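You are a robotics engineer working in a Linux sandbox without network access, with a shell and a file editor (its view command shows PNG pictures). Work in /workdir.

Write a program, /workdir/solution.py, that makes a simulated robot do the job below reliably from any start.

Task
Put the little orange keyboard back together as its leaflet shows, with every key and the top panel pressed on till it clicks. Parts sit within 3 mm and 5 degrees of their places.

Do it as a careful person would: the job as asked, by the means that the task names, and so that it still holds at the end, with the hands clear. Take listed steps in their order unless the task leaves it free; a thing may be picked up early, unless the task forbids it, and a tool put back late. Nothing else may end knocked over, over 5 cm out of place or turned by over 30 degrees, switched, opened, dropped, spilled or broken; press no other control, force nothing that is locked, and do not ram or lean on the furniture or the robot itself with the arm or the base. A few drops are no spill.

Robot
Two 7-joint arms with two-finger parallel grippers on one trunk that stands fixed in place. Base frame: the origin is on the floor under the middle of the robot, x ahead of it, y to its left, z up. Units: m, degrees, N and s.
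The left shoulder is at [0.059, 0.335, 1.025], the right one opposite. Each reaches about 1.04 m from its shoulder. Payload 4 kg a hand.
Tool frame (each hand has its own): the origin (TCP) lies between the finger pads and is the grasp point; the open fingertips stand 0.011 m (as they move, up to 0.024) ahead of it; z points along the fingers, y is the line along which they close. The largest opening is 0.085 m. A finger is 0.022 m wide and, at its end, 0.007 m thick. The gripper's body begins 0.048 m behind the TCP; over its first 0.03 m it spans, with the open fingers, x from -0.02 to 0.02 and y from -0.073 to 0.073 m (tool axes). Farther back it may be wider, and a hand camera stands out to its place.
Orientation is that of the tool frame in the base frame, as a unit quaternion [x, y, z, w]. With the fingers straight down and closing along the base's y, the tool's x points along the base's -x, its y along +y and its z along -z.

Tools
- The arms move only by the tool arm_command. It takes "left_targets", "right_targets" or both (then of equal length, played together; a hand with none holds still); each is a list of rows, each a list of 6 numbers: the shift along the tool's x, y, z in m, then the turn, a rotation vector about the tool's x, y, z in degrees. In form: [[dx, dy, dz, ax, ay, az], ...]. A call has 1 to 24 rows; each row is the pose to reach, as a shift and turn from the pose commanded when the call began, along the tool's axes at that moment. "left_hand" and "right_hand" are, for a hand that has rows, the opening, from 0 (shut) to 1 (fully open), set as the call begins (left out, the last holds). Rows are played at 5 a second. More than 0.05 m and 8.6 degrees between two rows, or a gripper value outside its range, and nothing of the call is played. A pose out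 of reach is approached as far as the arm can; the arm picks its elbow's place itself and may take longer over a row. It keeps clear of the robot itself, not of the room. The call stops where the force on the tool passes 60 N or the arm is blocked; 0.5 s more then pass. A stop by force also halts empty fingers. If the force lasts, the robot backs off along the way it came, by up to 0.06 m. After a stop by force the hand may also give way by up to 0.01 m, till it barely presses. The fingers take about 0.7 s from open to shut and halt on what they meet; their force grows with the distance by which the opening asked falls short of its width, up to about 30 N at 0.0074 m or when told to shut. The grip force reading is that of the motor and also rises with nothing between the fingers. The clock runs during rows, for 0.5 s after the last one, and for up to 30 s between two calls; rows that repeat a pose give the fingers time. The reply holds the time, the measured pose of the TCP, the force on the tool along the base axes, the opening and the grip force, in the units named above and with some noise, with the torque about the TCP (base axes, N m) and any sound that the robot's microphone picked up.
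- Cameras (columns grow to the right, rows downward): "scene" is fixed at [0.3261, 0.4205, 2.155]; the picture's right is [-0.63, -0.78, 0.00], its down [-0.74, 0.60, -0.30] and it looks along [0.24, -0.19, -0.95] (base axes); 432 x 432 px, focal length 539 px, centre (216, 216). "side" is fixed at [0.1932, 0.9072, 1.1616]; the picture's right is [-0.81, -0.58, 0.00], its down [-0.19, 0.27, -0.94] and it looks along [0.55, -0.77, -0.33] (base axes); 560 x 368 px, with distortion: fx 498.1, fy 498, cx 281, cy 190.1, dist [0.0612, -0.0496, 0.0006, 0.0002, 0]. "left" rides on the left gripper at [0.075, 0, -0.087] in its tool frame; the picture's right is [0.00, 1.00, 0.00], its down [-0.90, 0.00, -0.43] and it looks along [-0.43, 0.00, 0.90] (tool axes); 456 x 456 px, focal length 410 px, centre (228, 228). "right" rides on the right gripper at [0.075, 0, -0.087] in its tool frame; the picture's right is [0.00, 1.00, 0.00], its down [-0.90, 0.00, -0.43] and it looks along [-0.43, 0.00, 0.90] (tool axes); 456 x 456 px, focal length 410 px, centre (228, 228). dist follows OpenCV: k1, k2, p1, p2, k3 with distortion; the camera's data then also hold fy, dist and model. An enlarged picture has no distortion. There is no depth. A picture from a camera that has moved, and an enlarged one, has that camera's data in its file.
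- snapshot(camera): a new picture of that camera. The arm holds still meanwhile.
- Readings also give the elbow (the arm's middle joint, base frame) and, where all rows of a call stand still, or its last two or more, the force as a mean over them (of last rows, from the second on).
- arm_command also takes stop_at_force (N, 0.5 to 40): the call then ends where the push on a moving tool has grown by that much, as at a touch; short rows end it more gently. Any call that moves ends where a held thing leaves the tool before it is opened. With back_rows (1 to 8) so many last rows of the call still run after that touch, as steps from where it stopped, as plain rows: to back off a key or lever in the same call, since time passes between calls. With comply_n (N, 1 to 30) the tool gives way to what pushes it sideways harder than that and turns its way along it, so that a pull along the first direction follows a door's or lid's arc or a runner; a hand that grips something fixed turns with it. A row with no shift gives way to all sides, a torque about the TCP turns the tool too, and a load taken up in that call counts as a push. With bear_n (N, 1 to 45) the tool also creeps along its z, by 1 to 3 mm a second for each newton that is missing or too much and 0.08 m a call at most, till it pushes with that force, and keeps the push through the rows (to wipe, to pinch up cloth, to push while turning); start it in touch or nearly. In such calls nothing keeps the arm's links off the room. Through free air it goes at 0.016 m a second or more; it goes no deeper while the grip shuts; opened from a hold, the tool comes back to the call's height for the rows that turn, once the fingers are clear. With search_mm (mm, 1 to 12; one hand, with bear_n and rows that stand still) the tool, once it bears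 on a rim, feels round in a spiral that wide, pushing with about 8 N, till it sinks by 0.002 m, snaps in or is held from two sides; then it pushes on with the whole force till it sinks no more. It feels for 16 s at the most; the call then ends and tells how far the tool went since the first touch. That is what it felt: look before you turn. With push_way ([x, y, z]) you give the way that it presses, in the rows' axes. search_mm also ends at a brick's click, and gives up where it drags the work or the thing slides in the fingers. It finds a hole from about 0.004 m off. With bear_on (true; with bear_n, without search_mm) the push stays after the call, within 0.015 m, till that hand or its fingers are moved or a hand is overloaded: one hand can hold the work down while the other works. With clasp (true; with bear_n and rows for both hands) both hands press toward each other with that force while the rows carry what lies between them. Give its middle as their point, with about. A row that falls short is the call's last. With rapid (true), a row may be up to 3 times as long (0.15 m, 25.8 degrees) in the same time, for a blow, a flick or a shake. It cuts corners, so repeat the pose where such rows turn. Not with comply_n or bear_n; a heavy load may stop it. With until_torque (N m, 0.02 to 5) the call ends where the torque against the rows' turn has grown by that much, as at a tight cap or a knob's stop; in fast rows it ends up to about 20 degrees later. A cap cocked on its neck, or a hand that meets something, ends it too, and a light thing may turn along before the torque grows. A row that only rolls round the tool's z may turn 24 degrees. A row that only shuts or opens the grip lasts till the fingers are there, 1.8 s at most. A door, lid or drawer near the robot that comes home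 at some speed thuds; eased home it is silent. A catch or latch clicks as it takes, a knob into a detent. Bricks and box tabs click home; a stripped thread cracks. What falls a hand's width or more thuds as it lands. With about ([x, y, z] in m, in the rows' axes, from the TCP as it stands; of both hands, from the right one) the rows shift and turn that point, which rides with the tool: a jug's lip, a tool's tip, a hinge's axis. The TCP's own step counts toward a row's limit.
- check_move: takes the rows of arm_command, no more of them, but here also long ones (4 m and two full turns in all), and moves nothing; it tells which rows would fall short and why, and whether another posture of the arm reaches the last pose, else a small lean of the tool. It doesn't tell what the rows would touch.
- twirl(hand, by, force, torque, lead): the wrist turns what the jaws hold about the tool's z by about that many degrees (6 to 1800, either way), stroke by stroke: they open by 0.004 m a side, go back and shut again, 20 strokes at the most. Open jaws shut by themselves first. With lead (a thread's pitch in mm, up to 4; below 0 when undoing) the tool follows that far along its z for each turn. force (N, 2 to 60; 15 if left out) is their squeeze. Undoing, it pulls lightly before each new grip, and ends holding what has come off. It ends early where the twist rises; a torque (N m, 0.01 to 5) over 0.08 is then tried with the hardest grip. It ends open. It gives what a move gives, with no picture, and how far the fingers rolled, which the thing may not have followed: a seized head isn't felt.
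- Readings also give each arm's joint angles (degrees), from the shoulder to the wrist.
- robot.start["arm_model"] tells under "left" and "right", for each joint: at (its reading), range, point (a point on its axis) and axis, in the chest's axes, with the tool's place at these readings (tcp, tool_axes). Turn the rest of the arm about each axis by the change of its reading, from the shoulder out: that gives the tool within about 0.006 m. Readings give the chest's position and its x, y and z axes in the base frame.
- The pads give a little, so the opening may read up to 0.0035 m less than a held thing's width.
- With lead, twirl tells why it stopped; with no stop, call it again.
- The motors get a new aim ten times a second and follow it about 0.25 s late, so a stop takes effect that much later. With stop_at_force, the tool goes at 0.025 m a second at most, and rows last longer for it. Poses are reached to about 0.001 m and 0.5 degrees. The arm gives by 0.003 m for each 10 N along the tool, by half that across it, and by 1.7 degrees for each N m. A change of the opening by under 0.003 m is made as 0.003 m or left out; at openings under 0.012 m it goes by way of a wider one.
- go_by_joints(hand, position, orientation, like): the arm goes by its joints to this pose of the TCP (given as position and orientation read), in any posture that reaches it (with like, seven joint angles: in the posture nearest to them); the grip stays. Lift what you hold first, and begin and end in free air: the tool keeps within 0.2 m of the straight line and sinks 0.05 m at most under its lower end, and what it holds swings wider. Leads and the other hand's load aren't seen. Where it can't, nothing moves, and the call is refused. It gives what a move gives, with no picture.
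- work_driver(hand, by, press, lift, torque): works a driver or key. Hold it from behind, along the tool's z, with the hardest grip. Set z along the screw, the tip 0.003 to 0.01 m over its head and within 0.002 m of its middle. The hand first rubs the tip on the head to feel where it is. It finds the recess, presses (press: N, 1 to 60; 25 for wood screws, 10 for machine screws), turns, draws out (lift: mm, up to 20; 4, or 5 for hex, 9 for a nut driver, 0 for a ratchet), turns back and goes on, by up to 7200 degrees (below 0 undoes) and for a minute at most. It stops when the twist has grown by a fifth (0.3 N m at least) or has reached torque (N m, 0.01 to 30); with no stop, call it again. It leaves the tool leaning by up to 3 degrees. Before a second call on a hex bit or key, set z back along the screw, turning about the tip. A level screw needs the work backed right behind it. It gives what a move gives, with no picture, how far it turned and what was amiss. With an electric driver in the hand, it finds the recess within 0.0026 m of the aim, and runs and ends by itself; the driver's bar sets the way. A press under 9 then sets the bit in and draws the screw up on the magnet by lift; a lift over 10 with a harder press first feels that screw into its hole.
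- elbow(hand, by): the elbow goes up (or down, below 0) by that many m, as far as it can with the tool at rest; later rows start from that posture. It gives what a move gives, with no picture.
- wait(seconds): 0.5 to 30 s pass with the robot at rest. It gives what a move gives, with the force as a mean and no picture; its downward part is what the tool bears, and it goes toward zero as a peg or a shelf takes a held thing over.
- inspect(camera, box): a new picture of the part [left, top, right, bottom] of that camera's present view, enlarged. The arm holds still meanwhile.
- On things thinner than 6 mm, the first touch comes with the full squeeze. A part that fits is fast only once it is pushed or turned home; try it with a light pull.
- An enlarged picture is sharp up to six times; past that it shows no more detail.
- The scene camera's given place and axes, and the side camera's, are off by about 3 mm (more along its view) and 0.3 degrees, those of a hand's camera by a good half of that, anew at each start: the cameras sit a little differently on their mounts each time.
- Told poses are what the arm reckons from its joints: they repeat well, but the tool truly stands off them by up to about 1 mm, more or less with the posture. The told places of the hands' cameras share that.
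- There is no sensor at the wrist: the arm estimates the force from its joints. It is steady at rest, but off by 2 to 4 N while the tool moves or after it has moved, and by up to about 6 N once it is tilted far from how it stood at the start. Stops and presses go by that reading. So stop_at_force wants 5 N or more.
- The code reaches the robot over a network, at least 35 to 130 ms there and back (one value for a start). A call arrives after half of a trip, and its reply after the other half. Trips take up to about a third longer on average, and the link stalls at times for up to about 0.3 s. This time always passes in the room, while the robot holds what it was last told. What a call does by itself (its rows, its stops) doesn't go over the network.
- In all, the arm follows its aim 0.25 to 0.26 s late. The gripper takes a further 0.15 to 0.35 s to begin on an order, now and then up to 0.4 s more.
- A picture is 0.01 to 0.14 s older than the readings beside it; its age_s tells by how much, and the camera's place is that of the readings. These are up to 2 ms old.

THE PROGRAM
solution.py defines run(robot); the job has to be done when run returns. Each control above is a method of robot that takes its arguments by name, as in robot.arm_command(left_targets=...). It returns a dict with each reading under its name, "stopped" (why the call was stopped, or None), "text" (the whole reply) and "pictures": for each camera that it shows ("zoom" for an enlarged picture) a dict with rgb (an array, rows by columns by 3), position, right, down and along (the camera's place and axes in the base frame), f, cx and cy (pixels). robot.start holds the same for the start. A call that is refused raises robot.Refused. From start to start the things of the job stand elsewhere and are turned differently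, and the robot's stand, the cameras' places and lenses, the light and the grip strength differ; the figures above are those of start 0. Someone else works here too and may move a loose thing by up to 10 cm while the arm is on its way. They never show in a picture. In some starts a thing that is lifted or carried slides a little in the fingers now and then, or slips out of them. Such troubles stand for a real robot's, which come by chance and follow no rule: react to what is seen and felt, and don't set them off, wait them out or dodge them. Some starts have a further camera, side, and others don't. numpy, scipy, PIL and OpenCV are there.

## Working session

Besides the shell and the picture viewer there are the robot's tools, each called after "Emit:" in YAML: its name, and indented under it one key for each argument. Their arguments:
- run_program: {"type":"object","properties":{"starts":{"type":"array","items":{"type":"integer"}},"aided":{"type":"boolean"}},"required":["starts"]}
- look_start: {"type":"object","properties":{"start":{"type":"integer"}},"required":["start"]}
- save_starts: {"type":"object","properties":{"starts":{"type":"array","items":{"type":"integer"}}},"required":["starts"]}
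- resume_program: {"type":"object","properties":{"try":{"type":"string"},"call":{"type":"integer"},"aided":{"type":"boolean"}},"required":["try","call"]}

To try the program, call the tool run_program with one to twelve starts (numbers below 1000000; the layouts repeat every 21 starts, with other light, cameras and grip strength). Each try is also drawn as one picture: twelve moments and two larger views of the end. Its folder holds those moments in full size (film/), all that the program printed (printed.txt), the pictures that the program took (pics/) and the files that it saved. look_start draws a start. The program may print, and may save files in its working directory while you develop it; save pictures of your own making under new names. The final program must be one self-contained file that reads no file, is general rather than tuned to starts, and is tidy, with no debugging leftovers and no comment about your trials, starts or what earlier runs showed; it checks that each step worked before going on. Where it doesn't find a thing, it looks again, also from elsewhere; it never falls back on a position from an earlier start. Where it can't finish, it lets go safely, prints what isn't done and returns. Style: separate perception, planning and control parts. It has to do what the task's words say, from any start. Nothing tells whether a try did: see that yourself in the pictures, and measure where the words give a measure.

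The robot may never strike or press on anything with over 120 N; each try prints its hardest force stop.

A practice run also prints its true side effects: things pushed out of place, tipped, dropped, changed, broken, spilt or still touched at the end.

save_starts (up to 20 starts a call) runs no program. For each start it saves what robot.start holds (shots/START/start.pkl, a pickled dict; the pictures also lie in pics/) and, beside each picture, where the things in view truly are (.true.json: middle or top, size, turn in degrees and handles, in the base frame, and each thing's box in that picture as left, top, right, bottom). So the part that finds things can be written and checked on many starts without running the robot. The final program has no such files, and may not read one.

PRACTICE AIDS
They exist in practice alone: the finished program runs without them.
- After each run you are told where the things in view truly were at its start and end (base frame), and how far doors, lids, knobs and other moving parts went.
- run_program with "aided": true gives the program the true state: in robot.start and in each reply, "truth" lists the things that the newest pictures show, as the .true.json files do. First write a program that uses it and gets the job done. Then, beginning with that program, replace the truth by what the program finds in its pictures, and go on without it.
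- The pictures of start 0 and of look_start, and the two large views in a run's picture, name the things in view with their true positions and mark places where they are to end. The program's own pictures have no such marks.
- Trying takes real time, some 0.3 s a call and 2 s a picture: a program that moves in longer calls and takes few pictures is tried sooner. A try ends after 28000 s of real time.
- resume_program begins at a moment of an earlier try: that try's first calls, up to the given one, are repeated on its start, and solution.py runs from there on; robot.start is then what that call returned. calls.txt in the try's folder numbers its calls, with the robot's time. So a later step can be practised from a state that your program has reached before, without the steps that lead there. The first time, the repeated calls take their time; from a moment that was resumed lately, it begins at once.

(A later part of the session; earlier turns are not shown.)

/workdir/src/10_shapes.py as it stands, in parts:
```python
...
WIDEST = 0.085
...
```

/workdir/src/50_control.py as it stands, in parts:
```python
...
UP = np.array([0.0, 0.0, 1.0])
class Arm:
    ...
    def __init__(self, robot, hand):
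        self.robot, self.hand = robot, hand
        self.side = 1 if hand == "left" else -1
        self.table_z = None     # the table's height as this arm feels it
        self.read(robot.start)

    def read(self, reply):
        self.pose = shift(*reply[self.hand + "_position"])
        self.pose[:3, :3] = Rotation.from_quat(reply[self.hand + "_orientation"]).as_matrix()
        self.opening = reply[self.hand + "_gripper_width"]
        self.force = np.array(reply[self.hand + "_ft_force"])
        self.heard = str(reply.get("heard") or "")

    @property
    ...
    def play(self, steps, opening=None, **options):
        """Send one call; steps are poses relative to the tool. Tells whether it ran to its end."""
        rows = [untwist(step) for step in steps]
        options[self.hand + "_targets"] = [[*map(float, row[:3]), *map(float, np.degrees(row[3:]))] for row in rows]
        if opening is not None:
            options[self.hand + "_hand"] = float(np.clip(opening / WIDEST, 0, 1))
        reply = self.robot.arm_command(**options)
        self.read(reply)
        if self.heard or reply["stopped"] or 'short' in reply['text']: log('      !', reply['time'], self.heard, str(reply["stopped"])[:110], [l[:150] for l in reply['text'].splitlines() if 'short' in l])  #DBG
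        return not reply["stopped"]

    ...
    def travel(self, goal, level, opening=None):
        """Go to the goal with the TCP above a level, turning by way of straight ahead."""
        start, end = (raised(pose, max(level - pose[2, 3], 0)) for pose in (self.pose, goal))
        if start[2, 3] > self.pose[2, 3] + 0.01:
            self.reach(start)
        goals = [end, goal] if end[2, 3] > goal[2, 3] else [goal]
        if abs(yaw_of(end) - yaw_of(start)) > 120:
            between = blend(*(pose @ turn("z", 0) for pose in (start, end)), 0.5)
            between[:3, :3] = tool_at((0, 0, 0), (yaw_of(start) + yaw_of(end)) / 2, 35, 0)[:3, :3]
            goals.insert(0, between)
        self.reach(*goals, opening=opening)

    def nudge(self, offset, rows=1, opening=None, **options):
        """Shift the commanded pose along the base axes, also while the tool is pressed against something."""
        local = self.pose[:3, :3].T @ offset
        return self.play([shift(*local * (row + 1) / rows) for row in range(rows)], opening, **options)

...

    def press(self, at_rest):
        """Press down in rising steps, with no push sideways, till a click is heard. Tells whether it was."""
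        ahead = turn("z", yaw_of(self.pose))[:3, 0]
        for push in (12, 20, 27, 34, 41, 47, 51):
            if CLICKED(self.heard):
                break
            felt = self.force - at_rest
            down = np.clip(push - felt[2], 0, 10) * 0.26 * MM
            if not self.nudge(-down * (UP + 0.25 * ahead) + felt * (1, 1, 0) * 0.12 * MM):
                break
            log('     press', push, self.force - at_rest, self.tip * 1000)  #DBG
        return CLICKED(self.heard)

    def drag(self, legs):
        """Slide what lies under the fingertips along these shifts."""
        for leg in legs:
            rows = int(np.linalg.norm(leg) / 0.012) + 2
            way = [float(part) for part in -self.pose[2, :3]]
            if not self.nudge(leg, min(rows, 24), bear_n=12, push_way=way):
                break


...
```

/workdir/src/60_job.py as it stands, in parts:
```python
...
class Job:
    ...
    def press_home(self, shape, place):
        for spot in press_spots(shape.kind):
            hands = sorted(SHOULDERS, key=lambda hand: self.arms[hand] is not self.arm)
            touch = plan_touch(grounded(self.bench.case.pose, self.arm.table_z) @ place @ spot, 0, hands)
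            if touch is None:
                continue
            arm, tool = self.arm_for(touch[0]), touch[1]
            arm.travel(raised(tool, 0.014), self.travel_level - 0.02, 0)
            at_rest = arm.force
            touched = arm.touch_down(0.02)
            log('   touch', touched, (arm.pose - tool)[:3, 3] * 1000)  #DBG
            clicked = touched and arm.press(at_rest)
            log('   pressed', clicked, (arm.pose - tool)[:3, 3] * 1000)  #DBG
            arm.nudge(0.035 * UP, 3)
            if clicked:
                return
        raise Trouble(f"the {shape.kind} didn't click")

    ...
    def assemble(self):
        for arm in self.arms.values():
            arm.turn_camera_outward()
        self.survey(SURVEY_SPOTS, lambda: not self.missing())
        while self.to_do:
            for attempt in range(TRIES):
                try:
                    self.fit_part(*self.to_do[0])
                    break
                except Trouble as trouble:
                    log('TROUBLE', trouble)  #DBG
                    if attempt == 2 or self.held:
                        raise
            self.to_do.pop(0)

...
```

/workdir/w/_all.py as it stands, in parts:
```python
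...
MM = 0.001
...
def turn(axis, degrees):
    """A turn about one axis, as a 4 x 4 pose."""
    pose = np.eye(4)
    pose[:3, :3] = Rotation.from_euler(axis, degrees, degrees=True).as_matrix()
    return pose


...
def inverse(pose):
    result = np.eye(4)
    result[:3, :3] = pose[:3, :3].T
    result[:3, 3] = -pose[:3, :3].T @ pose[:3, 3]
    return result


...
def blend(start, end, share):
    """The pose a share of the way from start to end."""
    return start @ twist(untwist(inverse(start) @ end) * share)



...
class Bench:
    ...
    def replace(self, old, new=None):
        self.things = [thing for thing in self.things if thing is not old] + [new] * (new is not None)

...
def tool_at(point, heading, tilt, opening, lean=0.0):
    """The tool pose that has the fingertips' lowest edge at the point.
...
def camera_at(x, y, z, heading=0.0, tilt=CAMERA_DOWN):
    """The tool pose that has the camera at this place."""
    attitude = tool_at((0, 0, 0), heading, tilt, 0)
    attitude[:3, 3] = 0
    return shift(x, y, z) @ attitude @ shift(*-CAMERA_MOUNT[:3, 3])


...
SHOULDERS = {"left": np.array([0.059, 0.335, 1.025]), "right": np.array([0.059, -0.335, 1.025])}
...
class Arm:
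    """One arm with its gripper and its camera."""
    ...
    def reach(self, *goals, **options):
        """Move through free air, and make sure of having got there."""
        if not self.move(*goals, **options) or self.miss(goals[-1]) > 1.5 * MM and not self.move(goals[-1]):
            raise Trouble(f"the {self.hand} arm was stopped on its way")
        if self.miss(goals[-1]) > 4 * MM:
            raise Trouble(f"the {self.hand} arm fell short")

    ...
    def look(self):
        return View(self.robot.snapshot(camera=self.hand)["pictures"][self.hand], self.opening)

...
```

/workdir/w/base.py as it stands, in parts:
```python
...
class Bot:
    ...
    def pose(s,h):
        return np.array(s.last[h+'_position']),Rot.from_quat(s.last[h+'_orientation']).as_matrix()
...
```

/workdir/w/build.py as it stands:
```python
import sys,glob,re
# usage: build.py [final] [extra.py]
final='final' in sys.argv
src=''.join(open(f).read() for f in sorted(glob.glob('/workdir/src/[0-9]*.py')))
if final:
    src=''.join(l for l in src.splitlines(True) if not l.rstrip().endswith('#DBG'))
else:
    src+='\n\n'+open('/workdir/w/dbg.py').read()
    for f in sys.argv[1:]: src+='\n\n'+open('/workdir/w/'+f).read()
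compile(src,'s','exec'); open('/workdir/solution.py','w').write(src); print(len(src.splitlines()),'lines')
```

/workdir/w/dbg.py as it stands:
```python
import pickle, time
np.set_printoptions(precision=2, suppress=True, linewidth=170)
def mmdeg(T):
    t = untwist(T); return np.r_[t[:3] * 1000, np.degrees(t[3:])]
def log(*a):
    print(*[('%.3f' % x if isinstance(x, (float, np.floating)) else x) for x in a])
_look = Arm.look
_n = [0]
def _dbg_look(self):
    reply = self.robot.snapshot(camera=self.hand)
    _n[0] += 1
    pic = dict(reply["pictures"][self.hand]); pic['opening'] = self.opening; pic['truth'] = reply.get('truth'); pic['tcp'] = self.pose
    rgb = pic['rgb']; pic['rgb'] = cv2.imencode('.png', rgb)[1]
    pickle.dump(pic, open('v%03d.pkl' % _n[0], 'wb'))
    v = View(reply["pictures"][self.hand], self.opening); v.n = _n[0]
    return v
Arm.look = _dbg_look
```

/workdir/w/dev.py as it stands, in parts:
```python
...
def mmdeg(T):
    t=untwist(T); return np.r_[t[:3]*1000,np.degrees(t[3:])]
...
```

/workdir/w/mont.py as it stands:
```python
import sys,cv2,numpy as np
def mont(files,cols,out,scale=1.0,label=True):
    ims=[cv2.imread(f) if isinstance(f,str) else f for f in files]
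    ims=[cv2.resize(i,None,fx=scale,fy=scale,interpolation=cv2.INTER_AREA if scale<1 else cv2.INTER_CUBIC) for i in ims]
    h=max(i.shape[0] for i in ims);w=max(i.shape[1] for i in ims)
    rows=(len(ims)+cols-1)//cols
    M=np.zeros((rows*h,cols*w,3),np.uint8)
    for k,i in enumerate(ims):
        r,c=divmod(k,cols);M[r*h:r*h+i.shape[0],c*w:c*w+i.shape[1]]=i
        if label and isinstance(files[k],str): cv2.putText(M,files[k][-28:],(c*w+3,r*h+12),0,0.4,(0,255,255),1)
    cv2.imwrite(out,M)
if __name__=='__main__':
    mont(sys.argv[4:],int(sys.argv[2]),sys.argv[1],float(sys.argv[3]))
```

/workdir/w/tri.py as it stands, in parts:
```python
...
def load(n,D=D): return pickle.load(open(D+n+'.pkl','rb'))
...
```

```bash
cd /workdir; python3 - <<'E'
s=open('src/50_control.py').read()
s=s.replace('''        self.table_z = None     # the table's height as this arm feels it
''','''        self.table_z = None     # the table's height as this arm feels it
        self.clicked = False    # whether a click was heard since this was last cleared
''')
s=s.replace('''        self.heard = str(reply.get("heard") or "")
''','''        self.clicked |= any(sound in str(reply.get("heard")) for sound in ("snap", "click"))
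''')
s=s.replace('''if self.heard or reply["stopped"] or 'short' in reply['text']: log('      !', reply['time'], self.heard, str(reply["stopped"])[:110],''','''if reply.get('heard') or reply["stopped"] or 'short' in reply['text']: log('      !', reply['time'], reply.get('heard'), str(reply["stopped"])[:70],''')
a=s.index('    def press(self, at_rest):'); b=s.index('    def drag(')
s=s[:a]+'''    def bear(self, offset, force, rows=1):
        """Shift the tool while it bears straight down. Under load the arm leans away from its shoulder."""
        inward = (SHOULDERS[self.hand] - self.pose[:3, 3]) * (1, 1, 0)
        way = 0.28 * inward / np.linalg.norm(inward) - UP
        way = self.pose[:3, :3].T @ way / np.linalg.norm(way)
        return self.nudge(offset, rows, bear_n=force, push_way=[float(part) for part in way])

    def press(self, at_rest):
        """Press down in rising steps, with no push sideways, till a click is heard."""
        for force in (12, 21, 30, 38, 45):
            if self.clicked or not self.bear((self.force - at_rest) * (1, 1, 0) * 0.2 * MM, force):
                return
            log('     press', force, self.force - at_rest, self.tip * 1000)  #DBG

'''+s[b:]
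s=s[:s.index('    def drag(')]+'''    def drag(self, legs):
        """Slide what lies under the fingertips along these shifts."""
        for leg in legs:
            if not self.bear(leg, 12, min(int(np.linalg.norm(leg) / 0.012) + 2, 24)):
                break
            log('     drag', self.force, self.tip * 1000)  #DBG
'''
s=s.replace("between = blend(*(pose @ turn(\"z\", 0) for pose in (start, end)), 0.5)","between = (start + end) / 2")
open('src/50_control.py','w').write(s)
s=open('src/60_job.py').read()
s=s.replace('''            at_rest = arm.force
''','''            at_rest, arm.clicked = arm.force, False
''')
s=s.replace('''            clicked = touched and arm.press(at_rest)
            log('   pressed', clicked, (arm.pose - tool)[:3, 3] * 1000)  #DBG
            arm.nudge(0.035 * UP, 3)
            if clicked:
''','''            if touched:
                arm.press(at_rest)
            log('   pressed', arm.clicked, (arm.pose - tool)[:3, 3] * 1000)  #DBG
            arm.nudge(0.035 * UP, 3)
            if arm.clicked:
''')
s=s.replace("if attempt == 2 or self.held:","if attempt == 2 or self.held or 'click' in str(trouble):")
open('src/60_job.py','w').write(s)
E
python3 w/build.py
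```

```text
1383 lines
```

Emit:
run_program:
  starts: [0]

```text
start 0: the program ran to its end; ended at 526 s after 472 calls; force stops 0; side effects: none; picture: runs/015_start0/film.png
truly, at the start (base frame, m): keyboard case middle [0.674, 0.09, 0.764], turned -85.0 degrees; contact board middle [0.873, 0.377, 0.745], turned -93.0 degrees; black key middle [0.733, 0.482, 0.753], turned -92.0 degrees; black key middle [0.751, 0.545, 0.753], turned -128.0 degrees; black key middle [0.645, -0.28, 0.753], turned -74.0 degrees; black key middle [0.827, -0.359, 0.753], turned -74.0 degrees; black key middle [0.682, -0.336, 0.753], turned -107.0 degrees; white key middle [0.702, -0.123, 0.748], turned -87.0 degrees; white key middle [0.673, 0.256, 0.748], turned -87.0 degrees; white key middle [0.67, 0.35, 0.748], turned -95.0 degrees; white key middle [0.681, 0.41, 0.748], turned -96.0 degrees; white key middle [0.705, -0.073, 0.748], turned -91.0 degrees; white key middle [0.713, -0.223, 0.748], turned -95.0 degrees; white key middle [0.697, -0.175, 0.748], turned -91.0 degrees; white key middle [0.715, 0.303, 0.748], turned -89.0 degrees; top panel middle [0.843, -0.116, 0.749], turned -87.0 degrees
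truly, at the end (base frame, m): keyboard case middle [0.663, 0.087, 0.764], turned -85.0 degrees; contact board middle [0.668, 0.088, 0.753], turned 95.0 degrees; black key middle [0.665, 0.158, 0.773], turned -86.0 degrees; black key middle [0.667, 0.135, 0.773], turned -85.0 degrees; black key middle [0.671, 0.088, 0.773], turned -86.0 degrees; black key middle [0.674, 0.041, 0.773], turned -85.0 degrees; black key middle [0.673, 0.065, 0.773], turned -85.0 degrees; white key middle [0.646, 0.098, 0.768], turned -85.0 degrees; white key middle [0.642, 0.145, 0.768], turned -85.0 degrees; white key middle [0.644, 0.121, 0.768], turned -85.0 degrees; white key middle [0.641, 0.168, 0.768], turned -85.0 degrees; white key middle [0.648, 0.074, 0.768], turned -86.0 degrees; white key middle [0.65, 0.051, 0.768], turned -86.0 degrees; white key middle [0.652, 0.028, 0.768], turned -85.0 degrees; white key middle [0.715, 0.303, 0.748], turned -89.0 degrees; top panel middle [0.843, -0.116, 0.749], turned -87.0 degrees
[ 0.2  1.7 19.9] [605.48 119.15 776.02]
      ! 479.400 snap None []
     press 38 [ 0.7  1.2 26.5] [605.52 119.55 775.64]
   pressed True [-0.08  1.08 -0.25]
   case 126 [-3.18  1.36  0.09  0.03  0.11  0.69] 0.846
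   at place 126 [ 0.2   0.01  1.39 -0.    0.23  0.03] 1.000
take E key [ 697.82 -172.51  741.81] -0.676 right cost 0.000 skew 0 [-46.    0.   10.5] room 20.000
   again 127 E key ('E key', array([-0.19, -0.21,  0.82, -0.  ,  0.09, -0.04]), np.float64(1.0))
   between 128 True [-0.37 -0.26 -0.47 -0.22  0.13  0.31] [ 0.25  0.06 -0.39 -0.03  0.38  0.02] 1.000
   gripped 129 [ 0.98  1.8   4.4  -0.   -0.12 -0.78] 0.761
   held 130 [ 0.09  0.11  1.24 -0.01 -0.09 -0.03] 0.763
   case 130 [ 0.34  1.73  2.25 -0.04  0.02 -0.22] 0.852
   rel [-0.12 -2.27 39.06 -0.18  0.08  0.18]
   held 131 [ 0.07  0.02  0.73 -0.01  0.23 -0.02] 0.872
   case 131 [-0.04  0.19  0.03  0.05  0.08 -0.  ] 0.855
   rel [-0.2  -0.17 30.47 -0.21  0.27  0.13]
   held 132 [ 0.06 -0.03  0.13 -0.    0.06  0.01] 0.881
   case 132 [ 0.1   0.07  0.07 -0.01  0.05 -0.04] 0.855
   rel [-0.35  0.56 19.73  0.12 -0.11  0.19]
      ! 502.600 None stopped in row 1 (right hand): the force on the tool changed by as muc []
   held 133 [-0.1  -0.03 -0.55 -0.    0.1   0.01] 0.914
   case 133 [-0.23 -0.05  0.22 -0.01 -0.07 -0.04] 0.850
   rel [ 0.06 -0.39  9.67  0.28 -0.13 -0.05]
   case 134 [ 0.59 -0.17  0.19 -0.01  0.32  0.05] 0.877
   at place 134 [ 0.05  0.08  2.41 -0.01  0.27  0.21] 1.000
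      ! 510.500 None stopped in row 1 (right hand): the force on the tool changed by as muc []
   touch True [0.64 0.85 0.49]
     press 12 [0.8 1.2 6.1] [611.86  27.83 776.1 ]
     press 21 [-0.8 -0.2 12.8] [611.77  27.55 775.91]
     press 30 [-1.5 -0.4 20.4] [611.84  27.51 775.83]
      ! 514.200 snap None []
     press 38 [ 0.7  0.5 25.8] [611.7   27.72 775.66]
   pressed True [-0.16  0.35 -0.01]
   case 135 [-3.1  -1.73 -0.24  0.03  0.05 -0.99] 0.863
   at place 135 [ 0.13 -0.08  1.15 -0.05  0.21 -0.1 ] 1.000
      ! 520.900 None stopped in row 14 (right hand): the arm was blocked; the commanded pos []
TROUBLE the right arm was stopped on its way
      ! 522.600 None stopped in row 6 (right hand): the arm was blocked (forearm on somethi []
TROUBLE the right arm was stopped on its way
      ! 524.300 None stopped in row 1 (right hand): the arm was blocked (forearm on somethi []
TROUBLE the right arm was stopped on its way
Not finished: the right arm was stopped on its way. Still to be put on: end key, panel.
```

```bash
cd /workdir; grep -E "^take|touch|press|!|TROUBLE|gripped|at place|table|drag" runs/015_start0/printed.txt | cut -c1-150 | awk '{ if ($1=="press") {last=$0} else { if (last!="") print last; last=""; print} }' | grep -v "force on the tool changed" | head -120; tail -8 runs/015_start0/calls.txt
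```

```text
table left 739.825 737.787 [0.6  0.3  0.77]
take board [875.06 377.39 740.16] 86.988 left cost 1.500 skew -30 [-20.    0.    3.2] room 20.000
   gripped 8 [ 1.09  0.41 -1.9   0.05 -0.13 -0.03] 0.901
   at place 12 [ 0.06 -0.27 -0.43 -0.18 -0.37  0.05] 0.987
take black key [734.79 483.4  737.39] -1.904 left cost 0.000 skew 0 [-28.   0.  14.] room 20.000
TROUBLE the black key didn't come between the fingers
take black key [733.61 482.85 736.45] -1.873 left cost 0.000 skew 0 [-28.   0.  14.] room 20.000
   gripped 18 [-0.21  0.99 -0.9  -0.09  0.11  0.11] 0.749
   at place 23 [-0.39 -0.1   0.64  0.    0.83 -0.26] 0.975
   touch True [-0.2   0.34  0.35]
   pressed True [-0.2   0.34  0.35]
   at place 24 [-0.22 -0.21 -0.69 -0.01  0.86 -0.16] 0.985
take black key [752.61 544.51 737.83] -37.552 left cost 0.000 skew 0 [-28.   0.  14.] room 20.000
TROUBLE the black key didn't come between the fingers
take black key [752.37 543.6  735.93] -37.866 left cost 0.000 skew 0 [-28.   0.  14.] room 20.000
TROUBLE the black key didn't come between the fingers
take black key [752.33 543.75 735.42] -37.848 left cost 0.000 skew 0 [-28.   0.  14.] room 20.000
   gripped 33 [-0.9   0.37 -1.83 -0.06  0.06 -1.  ] 0.843
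   at place 38 [ 0.74 -0.13 -3.49 -0.65 -0.65 -0.07] 0.874
   touch True [ 0.09 -0.59  1.15]
     press 12 [-1.9  0.3  6. ] [673.72 136.67 786.7 ]
      ! 151.800 snap None []
     press 21 [ 0.9 -0.2 10.8] [673.79 136.52 785.72]
   pressed True [-0.01 -0.19 -0.05]
   at place 39 [-0.23  0.15 -0.04  0.1   0.61 -0.11] 0.975
table right 739.580 737.787 [ 0.6  -0.12  0.77]
take black key [ 644.73 -276.66  737.81] 15.740 right cost 0.000 skew 0 [-28.   0.  14.] room 12.041
   gripped 42 [-0.34  1.68 -0.28 -0.09 -0.12 -1.89] 0.872
   at place 47 [-0.17  0.21  0.12  0.13  0.77 -0.15] 1.000
   touch True [0.34 0.16 1.09]
     press 12 [0.2 0.1 6.8] [677.45  92.33 786.47]
      ! 194.100 snap None []
     press 21 [ 0.8  0.  11.3] [677.61  92.04 785.69]
   pressed True [ 0.14 -0.14  0.19]
   at place 48 [-0.3   0.22 -0.57  0.29 -1.56 -0.01] 0.978
take black key [ 682.3  -333.17  737.84] -17.440 right cost 0.000 skew 0 [-28.   0.  14.] room 20.000
   gripped 51 [-1.43  1.43  0.37  0.04 -0.08 -0.93] 0.982
   at place 56 [-0.31  0.19  1.01  0.27 -1.41 -0.13] 0.969
   touch True [0.11 0.71 1.09]
     press 12 [0.4 1.  6.5] [678.71  69.97 786.58]
      ! 224.000 snap None []
     press 21 [-0.1  0.3 11.9] [678.72  69.13 785.49]
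   pressed True [-0.19  0.31 -0.01]
   at place 57 [-0.29  0.15 -0.49  0.2  -1.57 -0.33] 0.985
take black key [ 828.11 -356.9   737.8 ] 15.532 right cost 0.000 skew 0 [-28.   0.  14.] room 20.000
   gripped 60 [-1.23  1.19  1.35  0.03 -0.06 -1.31] 0.980
   at place 65 [-0.52  0.18  0.51  0.21 -1.2   0.4 ] 0.985
   touch True [-0.16  0.95  0.39]
   pressed True [-0.16  0.95  0.39]
   at place 66 [-0.29  0.12 -1.27  0.06  0.73  0.22] 0.971
take C key [682.47 410.37 741.57] -5.683 left cost 0.000 skew 0 [-46.    0.   10.5] room 19.027
   gripped 69 [-1.11  0.29 -0.21  0.03  0.12  0.05] 1.000
   at place 74 [ 0.94 -0.45  5.38  0.1   0.33 -0.11] 0.988
   touch True [-0.01 -0.06  0.45]
     press 30 [-0.6  0.8 23.8] [607.08 166.97 776.  ]
      ! 287.100 snap None []
     press 38 [-0.5  1.2 30.5] [607.05 166.92 775.71]
   pressed True [-0.41  0.14 -0.15]
   at place 75 [ 0.21 -0.01  2.44  0.09  0.71  0.14] 0.853
take C key [ 702.71 -119.66  741.11] 2.969 right cost 0.000 skew 0 [-46.    0.   10.5] room 7.053
   gripped 78 [ 0.06  1.31  1.75  0.06  0.01 -1.25] 1.000
   at place 83 [-0.19 -0.13  2.97  0.04  0.3   0.1 ] 1.000
   touch True [-0.    0.12  0.39]
     press 30 [ 0.9 -1.1 16.8] [612.37  99.05 775.82]
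      ! 323.000 snap None []
     press 38 [-0.4 -1.7 23.3] [612.34  99.05 775.43]
   pressed True [-0.4  -0.08 -0.21]
   at place 84 [-0.    0.03  1.61 -0.02  0.17  0.04] 1.000
take D key [675.31 255.74 740.04] 2.397 left cost 0.000 skew 0 [-46.    0.   10.5] room 9.109
   gripped 87 [-0.24  0.31 -0.61 -0.   -0.06 -0.14] 1.000
   at place 92 [ 0.76 -0.37  5.02 -0.01 -1.47  0.3 ] 0.996
   touch True [0.89 0.14 0.45]
     press 30 [ 0.2  1.2 20.9] [607.25 143.01 776.03]
      ! 360.600 snap None []
     press 38 [-2.2  2.4 30.7] [607.41 143.16 775.85]
   pressed True [ 0.39  0.24 -0.05]
   at place 93 [ 0.27 -0.37  1.78  0.01  0.73  0.08] 0.988
take D key [705.83 -70.27 740.37] -0.660 right cost 0.000 skew 0 [-46.    0.   10.5] room 11.978
TROUBLE the D key doesn't lie as it did
take D key [645.3  -80.2  740.45] -0.109 right cost 0.000 skew 0 [-46.    0.   10.5] room 19.686
   gripped 100 [-0.93  1.64  1.94  0.    0.11 -0.84] 1.000
   at place 105 [-0.06  0.05  2.75 -0.05 -1.    0.16] 1.000
   touch True [1.35 0.04 0.59]
     press 30 [-0.6  0.  18.3] [613.89  75.11 775.93]
      ! 406.400 snap None []
     press 38 [-2.1 -0.4 24.3] [613.69  74.86 775.45]
   pressed True [ 0.85 -0.56 -0.21]
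   at place 106 [ 0.05 -0.04  1.36 -0.05  0.26 -0.19] 1.000
take D key [ 712.98 -220.03  742.84] -5.050 right cost 0.000 skew 0 [-46.    0.   10.5] room 1.864
   gripped 109 [-0.62  1.46  1.41  0.02  0.01 -1.01] 1.000
   at place 114 [-0.09  0.02  2.85  0.   -0.94  0.06] 1.000
   touch True [0.63 0.02 0.69]
     press 30 [ 0.  -1.5 18. ] [613.79  51.35 776.03]
      ! 437.600 snap None []
     press 38 [-0.5 -1.5 24.7] [613.9   51.11 775.56]
   pressed True [ 0.03 -0.38 -0.11]
   at place 115 [ 0.04 -0.06  1.37 -0.01  0.29 -0.18] 1.000
take E key [672.44 350.49 741.8 ] -5.372 left cost 0.000 skew 0 [-46.    0.   10.5] room 12.950
TROUBLE the E key doesn't lie as it did
take E key [672.37 349.96 741.12] -5.493 left cost 0.000 skew 0 [-46.    0.   10.5] room 12.861
   gripped 120 [ 0.03  0.23  0.56 -0.03  0.06 -0.28] 0.994
   at place 125 [ 0.07 -0.03  2.6  -0.03  0.14  0.12] 1.000
   touch True [0.32 0.58 0.45]
     press 30 [ 0.2  1.7 19.9] [605.48 119.15 776.02]
      ! 479.400 snap None []
     press 38 [ 0.7  1.2 26.5] [605.52 119.55 775.64]
   pressed True [-0.08  1.08 -0.25]
   at place 126 [ 0.2   0.01  1.39 -0.    0.23  0.03] 1.000
take E key [ 697.82 -172.51  741.81] -0.676 right cost 0.000 skew 0 [-46.    0.   10.5] room 20.000
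   gripped 129 [ 0.98  1.8   4.4  -0.   -0.12 -0.78] 0.761
   at place 134 [ 0.05  0.08  2.41 -0.01  0.27  0.21] 1.000
   touch True [0.64 0.85 0.49]
     press 30 [-1.5 -0.4 20.4] [611.84  27.51 775.83]
      ! 514.200 snap None []
     press 38 [ 0.7  0.5 25.8] [611.7   27.72 775.66]
   pressed True [-0.16  0.35 -0.01]
   at place 135 [ 0.13 -0.08  1.15 -0.05  0.21 -0.1 ] 1.000
      ! 520.900 None stopped in row 14 (right hand): the arm was blocked; the commanded pos []
TROUBLE the right arm was stopped on its way
      ! 522.600 None stopped in row 6 (right hand): the arm was blocked (forearm on somethi []
465 516.1 s arm_command
466 517.5 s arm_command
467 517.5 s snapshot
468 520.9 s arm_command
469 522.6 s arm_command
470 524.3 s arm_command
471 525.0 s arm_command
472 525.8 s arm_command
```

View /workdir/runs/015_start0/film.png

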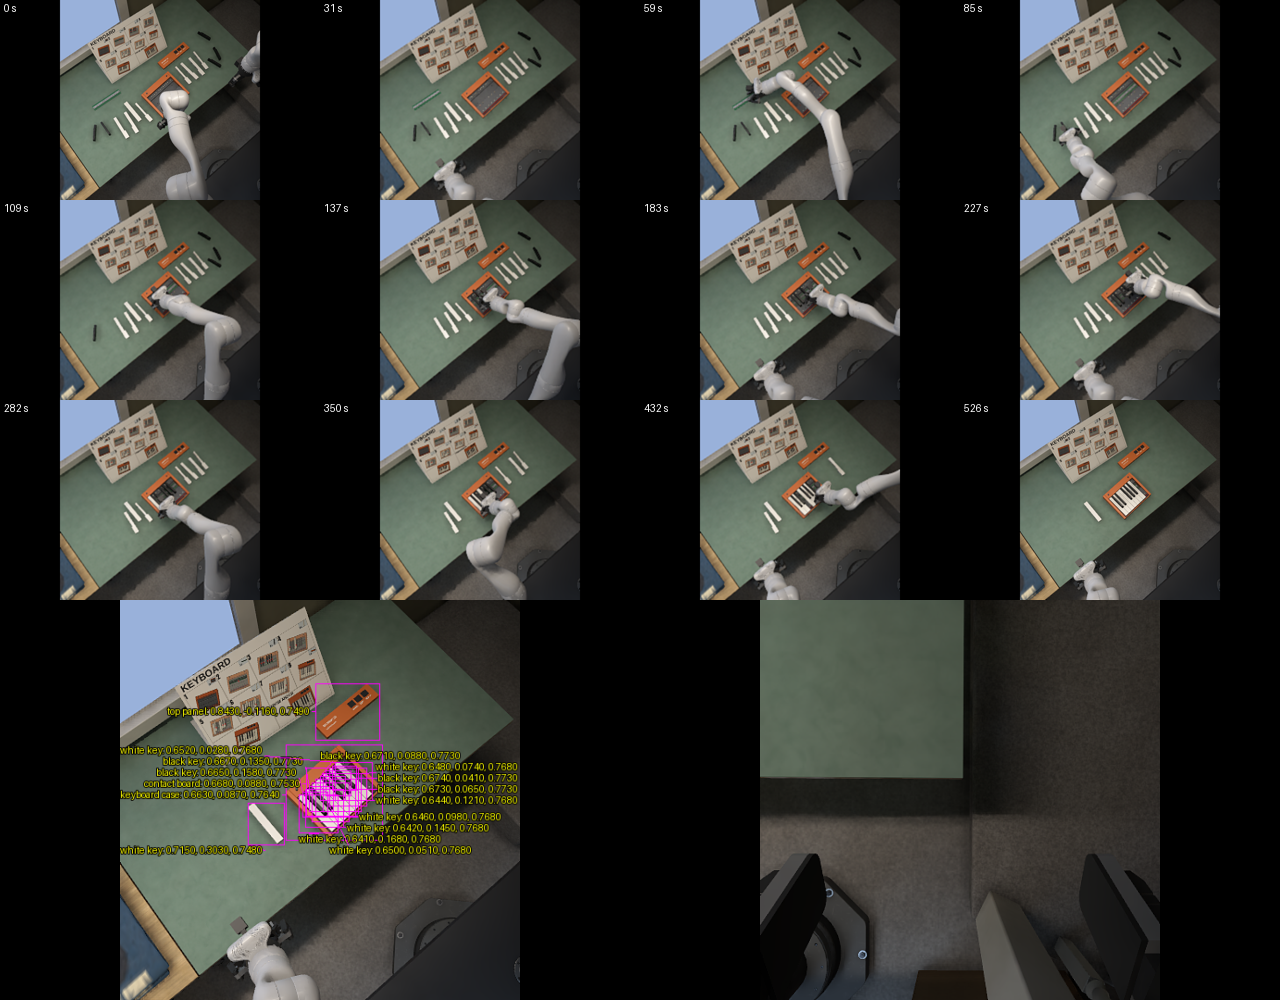

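```bash
cd /workdir; ls runs/015_start0/film runs/015_start0/pics | head -40; cat > w/x1.py <<'E'
def run(robot):
    r = robot.start
    for k in r:
        if 'right' in k and k != 'pictures': print(k, r[k])
    print(r['text'][:900])
    for cam in ('scene', 'side', 'right'):
        cv2.imwrite(cam + '.png', robot.snapshot(camera=cam)['pictures'][cam]['rgb'][..., ::-1])
E
python3 w/build.py x1.py
```

```text
runs/015_start0/film:
00_0s.png
01_31s.png
02_59s.png
03_85s.png
04_109s.png
05_137s.png
06_183s.png
07_227s.png
08_282s.png
09_350s.png
10_432s.png
11_526s.png

runs/015_start0/pics:
000_left.json
000_left.png
000_right.json
000_right.png
000_scene.json
000_scene.png
000_side.json
000_side.png
008_left.json
008_left.png
011_left.json
011_left.png
014_left.json
014_left.png
018_right.json
018_right.png
021_right.json
021_right.png
033_left.json
033_left.png
037_left.json
037_left.png
039_left.json
039_left.png
044_left.json
1392 lines
```

Emit:
resume_program:
  try: "015_start0"
  call: 468

```text
start 0: the program ran to its end; ended at 521 s after 3 calls; force stops 0; side effects: none; picture: runs/016_start0/film.png
truly, at the start (base frame, m): keyboard case middle [0.674, 0.09, 0.764], turned -85.0 degrees; contact board middle [0.873, 0.377, 0.745], turned -93.0 degrees; black key middle [0.733, 0.482, 0.753], turned -92.0 degrees; black key middle [0.751, 0.545, 0.753], turned -128.0 degrees; black key middle [0.645, -0.28, 0.753], turned -74.0 degrees; black key middle [0.827, -0.359, 0.753], turned -74.0 degrees; black key middle [0.682, -0.336, 0.753], turned -107.0 degrees; white key middle [0.702, -0.123, 0.748], turned -87.0 degrees; white key middle [0.673, 0.256, 0.748], turned -87.0 degrees; white key middle [0.67, 0.35, 0.748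], turned -95.0 degrees; white key middle [0.681, 0.41, 0.748], turned -96.0 degrees; white key middle [0.705, -0.073, 0.748], turned -91.0 degrees; white key middle [0.713, -0.223, 0.748], turned -95.0 degrees; white key middle [0.697, -0.175, 0.748], turned -91.0 degrees; white key middle [0.715, 0.303, 0.748], turned -89.0 degrees; top panel middle [0.843, -0.116, 0.749], turned -87.0 degrees
truly, at the end (base frame, m): keyboard case middle [0.663, 0.087, 0.764], turned -85.0 degrees; contact board middle [0.668, 0.088, 0.753], turned 95.0 degrees; black key middle [0.665, 0.158, 0.773], turned -86.0 degrees; black key middle [0.667, 0.135, 0.773], turned -85.0 degrees; black key middle [0.671, 0.088, 0.773], turned -86.0 degrees; black key middle [0.674, 0.041, 0.773], turned -85.0 degrees; black key middle [0.673, 0.065, 0.773], turned -85.0 degrees; white key middle [0.646, 0.098, 0.768], turned -85.0 degrees; white key middle [0.642, 0.145, 0.768], turned -85.0 degrees; white key middle [0.644, 0.121, 0.768], turned -85.0 degrees; white key middle [0.641, 0.168, 0.768], turned -85.0 degrees; white key middle [0.648, 0.074, 0.768], turned -86.0 degrees; white key middle [0.65, 0.051, 0.768], turned -86.0 degrees; white key middle [0.652, 0.028, 0.768], turned -85.0 degrees; white key middle [0.715, 0.303, 0.748], turned -89.0 degrees; top panel middle [0.843, -0.116, 0.749], turned -87.0 degrees
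right_position [0.484, -0.3634, 1.0018]
right_orientation [0.976, 0.0, 0.219, 0.003]
right_ft_force [-0.4, -1.2, 0.2]
right_torque [0.04, -0.12, -0.08]
right_gripper_width 0.0851
right_grasp_force 0.0
right_joint angles [-72.2, 32.2, -94.7, 116.4, -126.3, -51.2, 134.1]
right_elbow [0.1151, -0.542, 1.3841]
right joints allow a turn about the tool's z of [350.0, -60.0]
the right upper arm leant on something, up to 14 N 
stopped in row 14 (right hand) the arm was blocked; the commanded pose is now the measured one
time: 520.9
left_position: [0.4392, 0.4992, 1.0397]
left_orientation: [0.976, 0.0, 0.219, 0.0]
left_ft_force: [-0.5, -0.4, 1.2]
left_torque: [0.05, -0.01, -0.05]
left_gripper_width: 0.0851
left_grasp_force: 0.1
left_joint angles: [-93.4, 48.9, -111.9, 110.8, -123.8, -69.1, 151.7]
left_elbow: [0.0269, 0.642, 1.306]
right_position: [0.484, -0.3634, 1.0018]
right_orientation: [0.976, 0.0, 0.219, 0.003]
right_ft_force: [-0.4, -1.2, 0.2]
right_torque: [0.04, -0.12, -0.08]
right_gripper_width: 0.0851
right_grasp_force: 0.0
right_joint angles: [-72.2, 32.2, -94.7, 116.4, -126.3, -51.2, 134.1]
right_elbow: [0.1151, -0.542, 1.3841]
right joints allow a turn about the tool's z of: [350.0, -60.0]
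the right upper arm leant on something, up to 14 N
chest position: [0.0, 0.0003, 1.0249]
chest axes: [[1.0, -0.0001, 0.0], [0.0001, 1.0, -0.0004], [0.0, 0.0004, 1.0]]
stops so far: 1
stopped in row 14 (rig
```

```bash
cd /workdir; rm -f w/a.png; python3 w/mont.py w/a.png 3 1.2 runs/016_start0/scene.png runs/016_start0/side.png runs/016_start0/right.png; python3 - <<'E'
import pickle
s=pickle.load(open('/workdir/shots/0/start.pkl','rb'))
print(s['arm_model'])
E
```

```text
{'left': {'at': [-11.64, 28.99, -42.03, 87.01, 20.01, 71.8, 146.94], 'range': [[-175.0, 175.0], [-126.0, 126.0], [-175.0, 175.0], [2.0, 145.0], [-175.0, 175.0], [-117.0, 117.0], [-175.0, 175.0]], 'point': [[0.06, 0.33, -0.1284], [0.0589, 0.3353, 0.0], [0.1575, 0.3621, 0.184], [0.2547, 0.3773, 0.3701], [0.4177, 0.2637, 0.3067], [0.5018, 0.2086, 0.2735], [0.5016, 0.2087, 0.106]], 'axis': [[0.0, 0.0, -1.0], [-0.2017, 0.9794, 0.0], [0.4747, 0.0978, 0.8747], [0.4237, 0.8457, -0.3245], [0.7951, -0.5188, -0.3139], [0.5466, 0.8374, 0.0004], [-0.0011, 0.0013, -1.0]], 'slides': [False, False, False, False, False, False, False], 'tcp': [0.5014, 0.2089, -0.036], 'tool_axes': [[-1.0, 0.0012, 0.0011], [0.0012, 1.0, 0.0013], [-0.0011, 0.0013, -1.0]]}, 'right': {'at': [-0.65, 18.7, -38.45, 79.79, 11.49, 85.38, 142.76], 'range': [[-175.0, 175.0], [-126.0, 126.0], [-175.0, 175.0], [2.0, 145.0], [-175.0, 175.0], [-117.0, 117.0], [-175.0, 175.0]], 'point': [[0.06, -0.33, -0.1284], [0.0599, -0.3354, 0.0], [0.1273, -0.3425, 0.1993], [0.191, -0.3382, 0.3998], [0.3528, -0.2075, 0.3846], [0.4368, -0.1435, 0.3762], [0.4368, -0.1431, 0.2087]], 'axis': [[0.0, 0.0, 1.0], [0.0114, 0.9999, 0.0], [-0.3206, 0.0036, -0.9472], [-0.5801, 0.7898, 0.1994], [-0.7938, -0.603, 0.0792], [-0.6048, 0.7963, 0.0008], [-0.0006, -0.0015, 1.0]], 'slides':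 [False, False, False, False, False, False, False], 'tcp': [0.4369, -0.1429, 0.0667], 'tool_axes': [[-1.0, 0.0004, -0.0006], [0.0004, 1.0, 0.0015], [0.0006, 0.0015, -1.0]]}}
```

View /workdir/w/a.png

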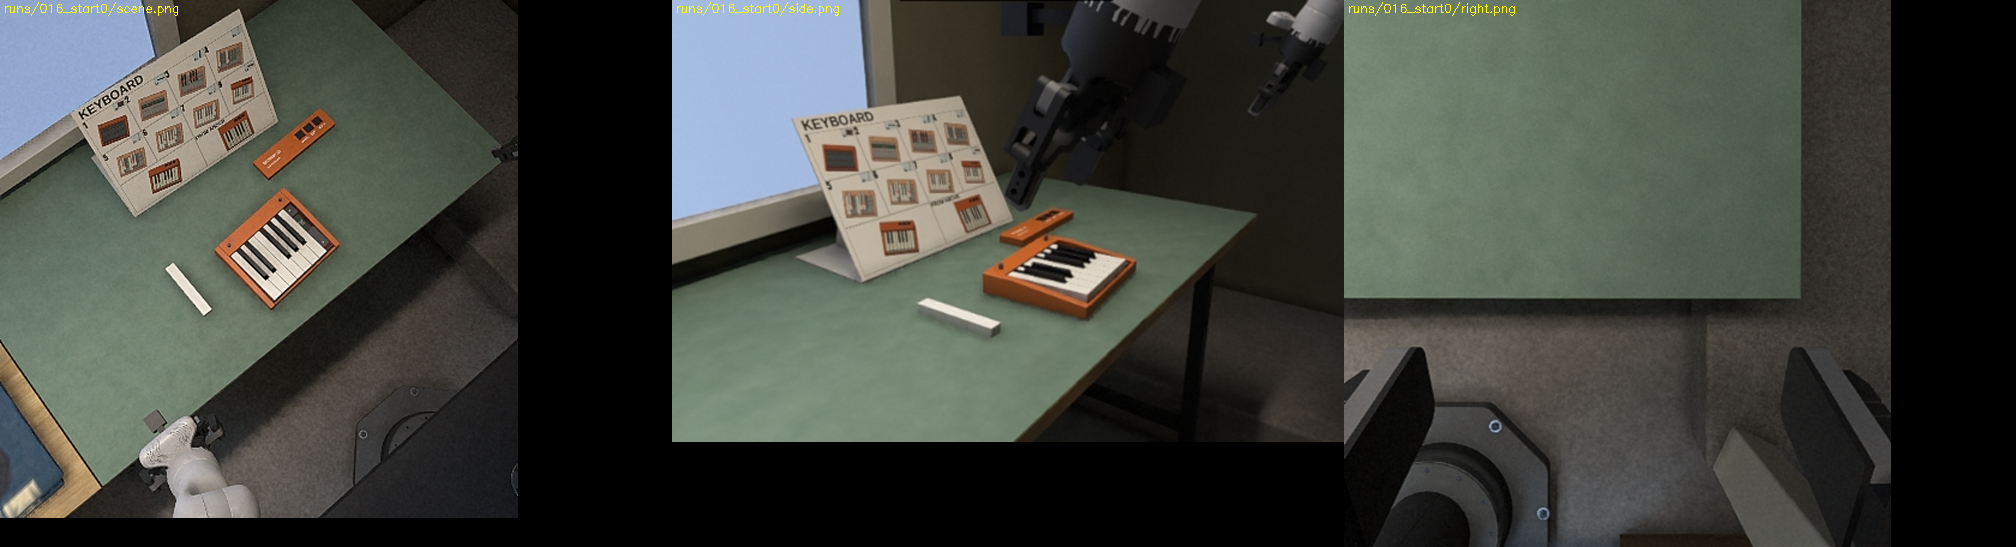

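```bash
cd /workdir; python3 - <<'E'
import pickle,numpy as np
for i in range(20):
    s=pickle.load(open('/workdir/shots/%d/start.pkl'%i,'rb'))
    print(i,*[np.round(s[k],2) for k in ('left_position','left_elbow','right_position','right_elbow')])
E
cat > w/x1.py <<'E'
def run(robot):
    arms = {h: Arm(robot, h) for h in SHOULDERS}
    a = arms['right']
    r = robot.elbow(hand='right', by=0.2); print(r['right_elbow'], r['right_joint angles'], r['stopped'], r['time'])
    a.read(r)
    a = arms['left']
    r = robot.elbow(hand='left', by=0.2); print(r['left_elbow'], r['left_joint angles'], r['stopped'], r['time']); a.read(r)
    a.reach(camera_at(0.6, 0.2, 1.25, -40, 50))
    a.reach(camera_at(0.55, 0.05, 1.3, -100, 90))
    cv2.imwrite('l1.png', a.look().rgb[..., ::-1])
    a.reach(camera_at(0.52, 0.05, 1.3, -115, 100))
    cv2.imwrite('l2.png', a.look().rgb[..., ::-1])
E
python3 w/build.py x1.py
```

```text
0 [0.5  0.21 0.99] [0.25 0.38 1.4 ] [ 0.44 -0.14  1.09] [ 0.19 -0.34  1.42]
1 [0.49 0.24 1.05] [0.22 0.4  1.41] [ 0.49 -0.23  1.  ] [ 0.27 -0.44  1.37]
2 [0.41 0.21 1.08] [0.14 0.37 1.44] [ 0.49 -0.23  1.01] [ 0.26 -0.44  1.38]
3 [0.43 0.17 1.08] [0.19 0.36 1.42] [ 0.5  -0.22  1.04] [ 0.25 -0.41  1.39]
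4 [0.51 0.2  1.  ] [0.25 0.36 1.4 ] [ 0.44 -0.12  1.04] [ 0.21 -0.33  1.42]
5 [0.5  0.22 1.04] [0.22 0.36 1.41] [ 0.49 -0.23  0.99] [ 0.25 -0.41  1.39]
6 [0.5  0.29 0.99] [0.27 0.51 1.34] [ 0.44 -0.12  1.09] [ 0.2  -0.32  1.42]
7 [0.51 0.2  1.01] [0.25 0.36 1.4 ] [ 0.44 -0.13  1.04] [ 0.21 -0.34  1.42]
8 [0.48 0.26 1.06] [0.21 0.41 1.41] [ 0.51 -0.2   1.  ] [ 0.27 -0.4   1.38]
9 [0.5  0.22 1.  ] [0.26 0.4  1.39] [ 0.44 -0.15  1.07] [ 0.19 -0.34  1.42]
10 [0.5  0.22 1.05] [0.23 0.38 1.41] [ 0.45 -0.1   1.05] [ 0.22 -0.31  1.41]
11 [0.49 0.23 1.04] [0.22 0.37 1.41] [ 0.45 -0.11  1.04] [ 0.22 -0.31  1.41]
12 [0.54 0.32 0.99] [0.28 0.49 1.35] [ 0.43 -0.16  1.09] [ 0.18 -0.35  1.43]
13 [0.47 0.27 1.04] [0.22 0.44 1.4 ] [ 0.52 -0.17  1.04] [ 0.27 -0.36  1.39]
14 [0.47 0.27 1.09] [0.19 0.41 1.42] [ 0.43 -0.15  1.08] [ 0.19 -0.34  1.43]
15 [0.48 0.25 1.02] [0.21 0.37 1.42] [ 0.42 -0.2   1.08] [ 0.19 -0.42  1.41]
16 [0.49 0.24 1.05] [0.2  0.35 1.42] [ 0.51 -0.18  1.01] [ 0.27 -0.36  1.39]
17 [0.49 0.24 1.04] [0.21 0.37 1.42] [ 0.44 -0.13  1.09] [ 0.2  -0.32  1.42]
18 [0.42 0.18 1.09] [0.17 0.35 1.43] [ 0.53 -0.14  1.01] [ 0.29 -0.33  1.38]
19 [0.42 0.18 1.08] [0.16 0.35 1.43] [ 0.49 -0.23  1.04] [ 0.26 -0.43  1.39]
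1397 lines
```

Emit:
resume_program:
  try: "015_start0"
  call: 468

```text
start 0: the program crashed; ended at 532 s after 5 calls; force stops 0; side effects: none; picture: runs/017_start0/film.png
truly, at the start (base frame, m): keyboard case middle [0.674, 0.09, 0.764], turned -85.0 degrees; contact board middle [0.873, 0.377, 0.745], turned -93.0 degrees; black key middle [0.733, 0.482, 0.753], turned -92.0 degrees; black key middle [0.751, 0.545, 0.753], turned -128.0 degrees; black key middle [0.645, -0.28, 0.753], turned -74.0 degrees; black key middle [0.827, -0.359, 0.753], turned -74.0 degrees; black key middle [0.682, -0.336, 0.753], turned -107.0 degrees; white key middle [0.702, -0.123, 0.748], turned -87.0 degrees; white key middle [0.673, 0.256, 0.748], turned -87.0 degrees; white key middle [0.67, 0.35, 0.748], turned -95.0 degrees; white key middle [0.681, 0.41, 0.748], turned -96.0 degrees; white key middle [0.705, -0.073, 0.748], turned -91.0 degrees; white key middle [0.713, -0.223, 0.748], turned -95.0 degrees; white key middle [0.697, -0.175, 0.748], turned -91.0 degrees; white key middle [0.715, 0.303, 0.748], turned -89.0 degrees; top panel middle [0.843, -0.116, 0.749], turned -87.0 degrees
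truly, at the end (base frame, m): keyboard case middle [0.663, 0.087, 0.764], turned -85.0 degrees; black key middle [0.665, 0.158, 0.773], turned -86.0 degrees; black key middle [0.667, 0.135, 0.773], turned -85.0 degrees; black key middle [0.671, 0.088, 0.773], turned -86.0 degrees; black key middle [0.674, 0.041, 0.773], turned -85.0 degrees; black key middle [0.673, 0.065, 0.773], turned -85.0 degrees; white key middle [0.646, 0.098, 0.768], turned -85.0 degrees; white key middle [0.642, 0.145, 0.768], turned -85.0 degrees; white key middle [0.644, 0.121, 0.768], turned -85.0 degrees; white key middle [0.641, 0.168, 0.768], turned -85.0 degrees; white key middle [0.648, 0.074, 0.768], turned -86.0 degrees; white key middle [0.65, 0.051, 0.768], turned -86.0 degrees; white key middle [0.652, 0.028, 0.768], turned -85.0 degrees; white key middle [0.715, 0.303, 0.748], turned -89.0 degrees; top panel middle [0.843, -0.116, 0.749], turned -87.0 degrees
[0.0831, -0.3939, 1.44] [-62.6, 10.0, -63.1, 116.5, -164.9, -34.2, 171.2] None 523.1
[0.0019, 0.5249, 1.3929] [-102.9, 29.7, -97.6, 110.6, -147.2, -50.6, 174.8] None 524.8
      ! 531.000 None None ['left hand out of reach, approached as far as the arm can: row 7 (row 7: joint 7 at its end (1 is at the shoulder); short by 0.006 m and 2.0 degrees)']
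      ! 531.700 None None ['left hand out of reach, approached as far as the arm can: row 1 (row 1: joint 7 at its end (1 is at the shoulder); short by 0.009 m and 3.0 degrees)']
Traceback (most recent call last):
  File "solution.py", line 1394, in run
    a.reach(camera_at(0.55, 0.05, 1.3, -100, 90))
    ~~~~~~~^^^^^^^^^^^^^^^^^^^^^^^^^^^^^^^^^^^^^^
  File "solution.py", line 1017, in reach
    raise Trouble(f"the {self.hand} arm fell short")
<run_path>.Trouble: the left arm fell short
```

```bash
cd /workdir; cat > w/x1.py <<'E'
def gj(robot, a, pose, like=None):
    kw = {} if like is None else {'like': like}
    t0 = a.time if hasattr(a, 'time') else 0
    r = robot.go_by_joints(hand=a.hand, position=[float(x) for x in pose[:3, 3]], orientation=[float(x) for x in Rotation.from_matrix(pose[:3, :3]).as_quat()], **kw)
    a.read(r); print(r['time'], r[a.hand + '_elbow'], r[a.hand + '_joint angles'], r['stopped'], mmdeg(inverse(pose) @ a.pose))
    return r
def run(robot):
    arms = {h: Arm(robot, h) for h in SHOULDERS}
    for h, a in arms.items():
        r = gj(robot, a, tool_at((0.5, 0.335 * a.side, 1.0), 0, 0, WIDEST), [0, 25, 0, 90, 0, 65, 0])
    print(r['text'][-400:])
    a = arms['left']
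    a.reach(camera_at(0.6, 0.2, 1.25, -40, 50))
    a.reach(camera_at(0.62, 0.1, 1.3, -100, 100))
    cv2.imwrite('l1.png', a.look().rgb[..., ::-1])
    gj(robot, a, tool_at((0.5, 0.335 * a.side, 1.0), 0, 0, WIDEST), [0, 25, 0, 90, 0, 65, 0])
    a = arms['right']
    a.reach(camera_at(0.6, -0.2, 1.25, 40, 50))
    a.reach(camera_at(0.62, -0.1, 1.3, 100, 100))
    cv2.imwrite('l2.png', a.look().rgb[..., ::-1])
    gj(robot, a, tool_at((0.5, 0.335 * a.side, 1.0), 0, 0, WIDEST), [0, 25, 0, 90, 0, 65, 0])
E
python3 w/build.py x1.py
```

```text
1406 lines
```

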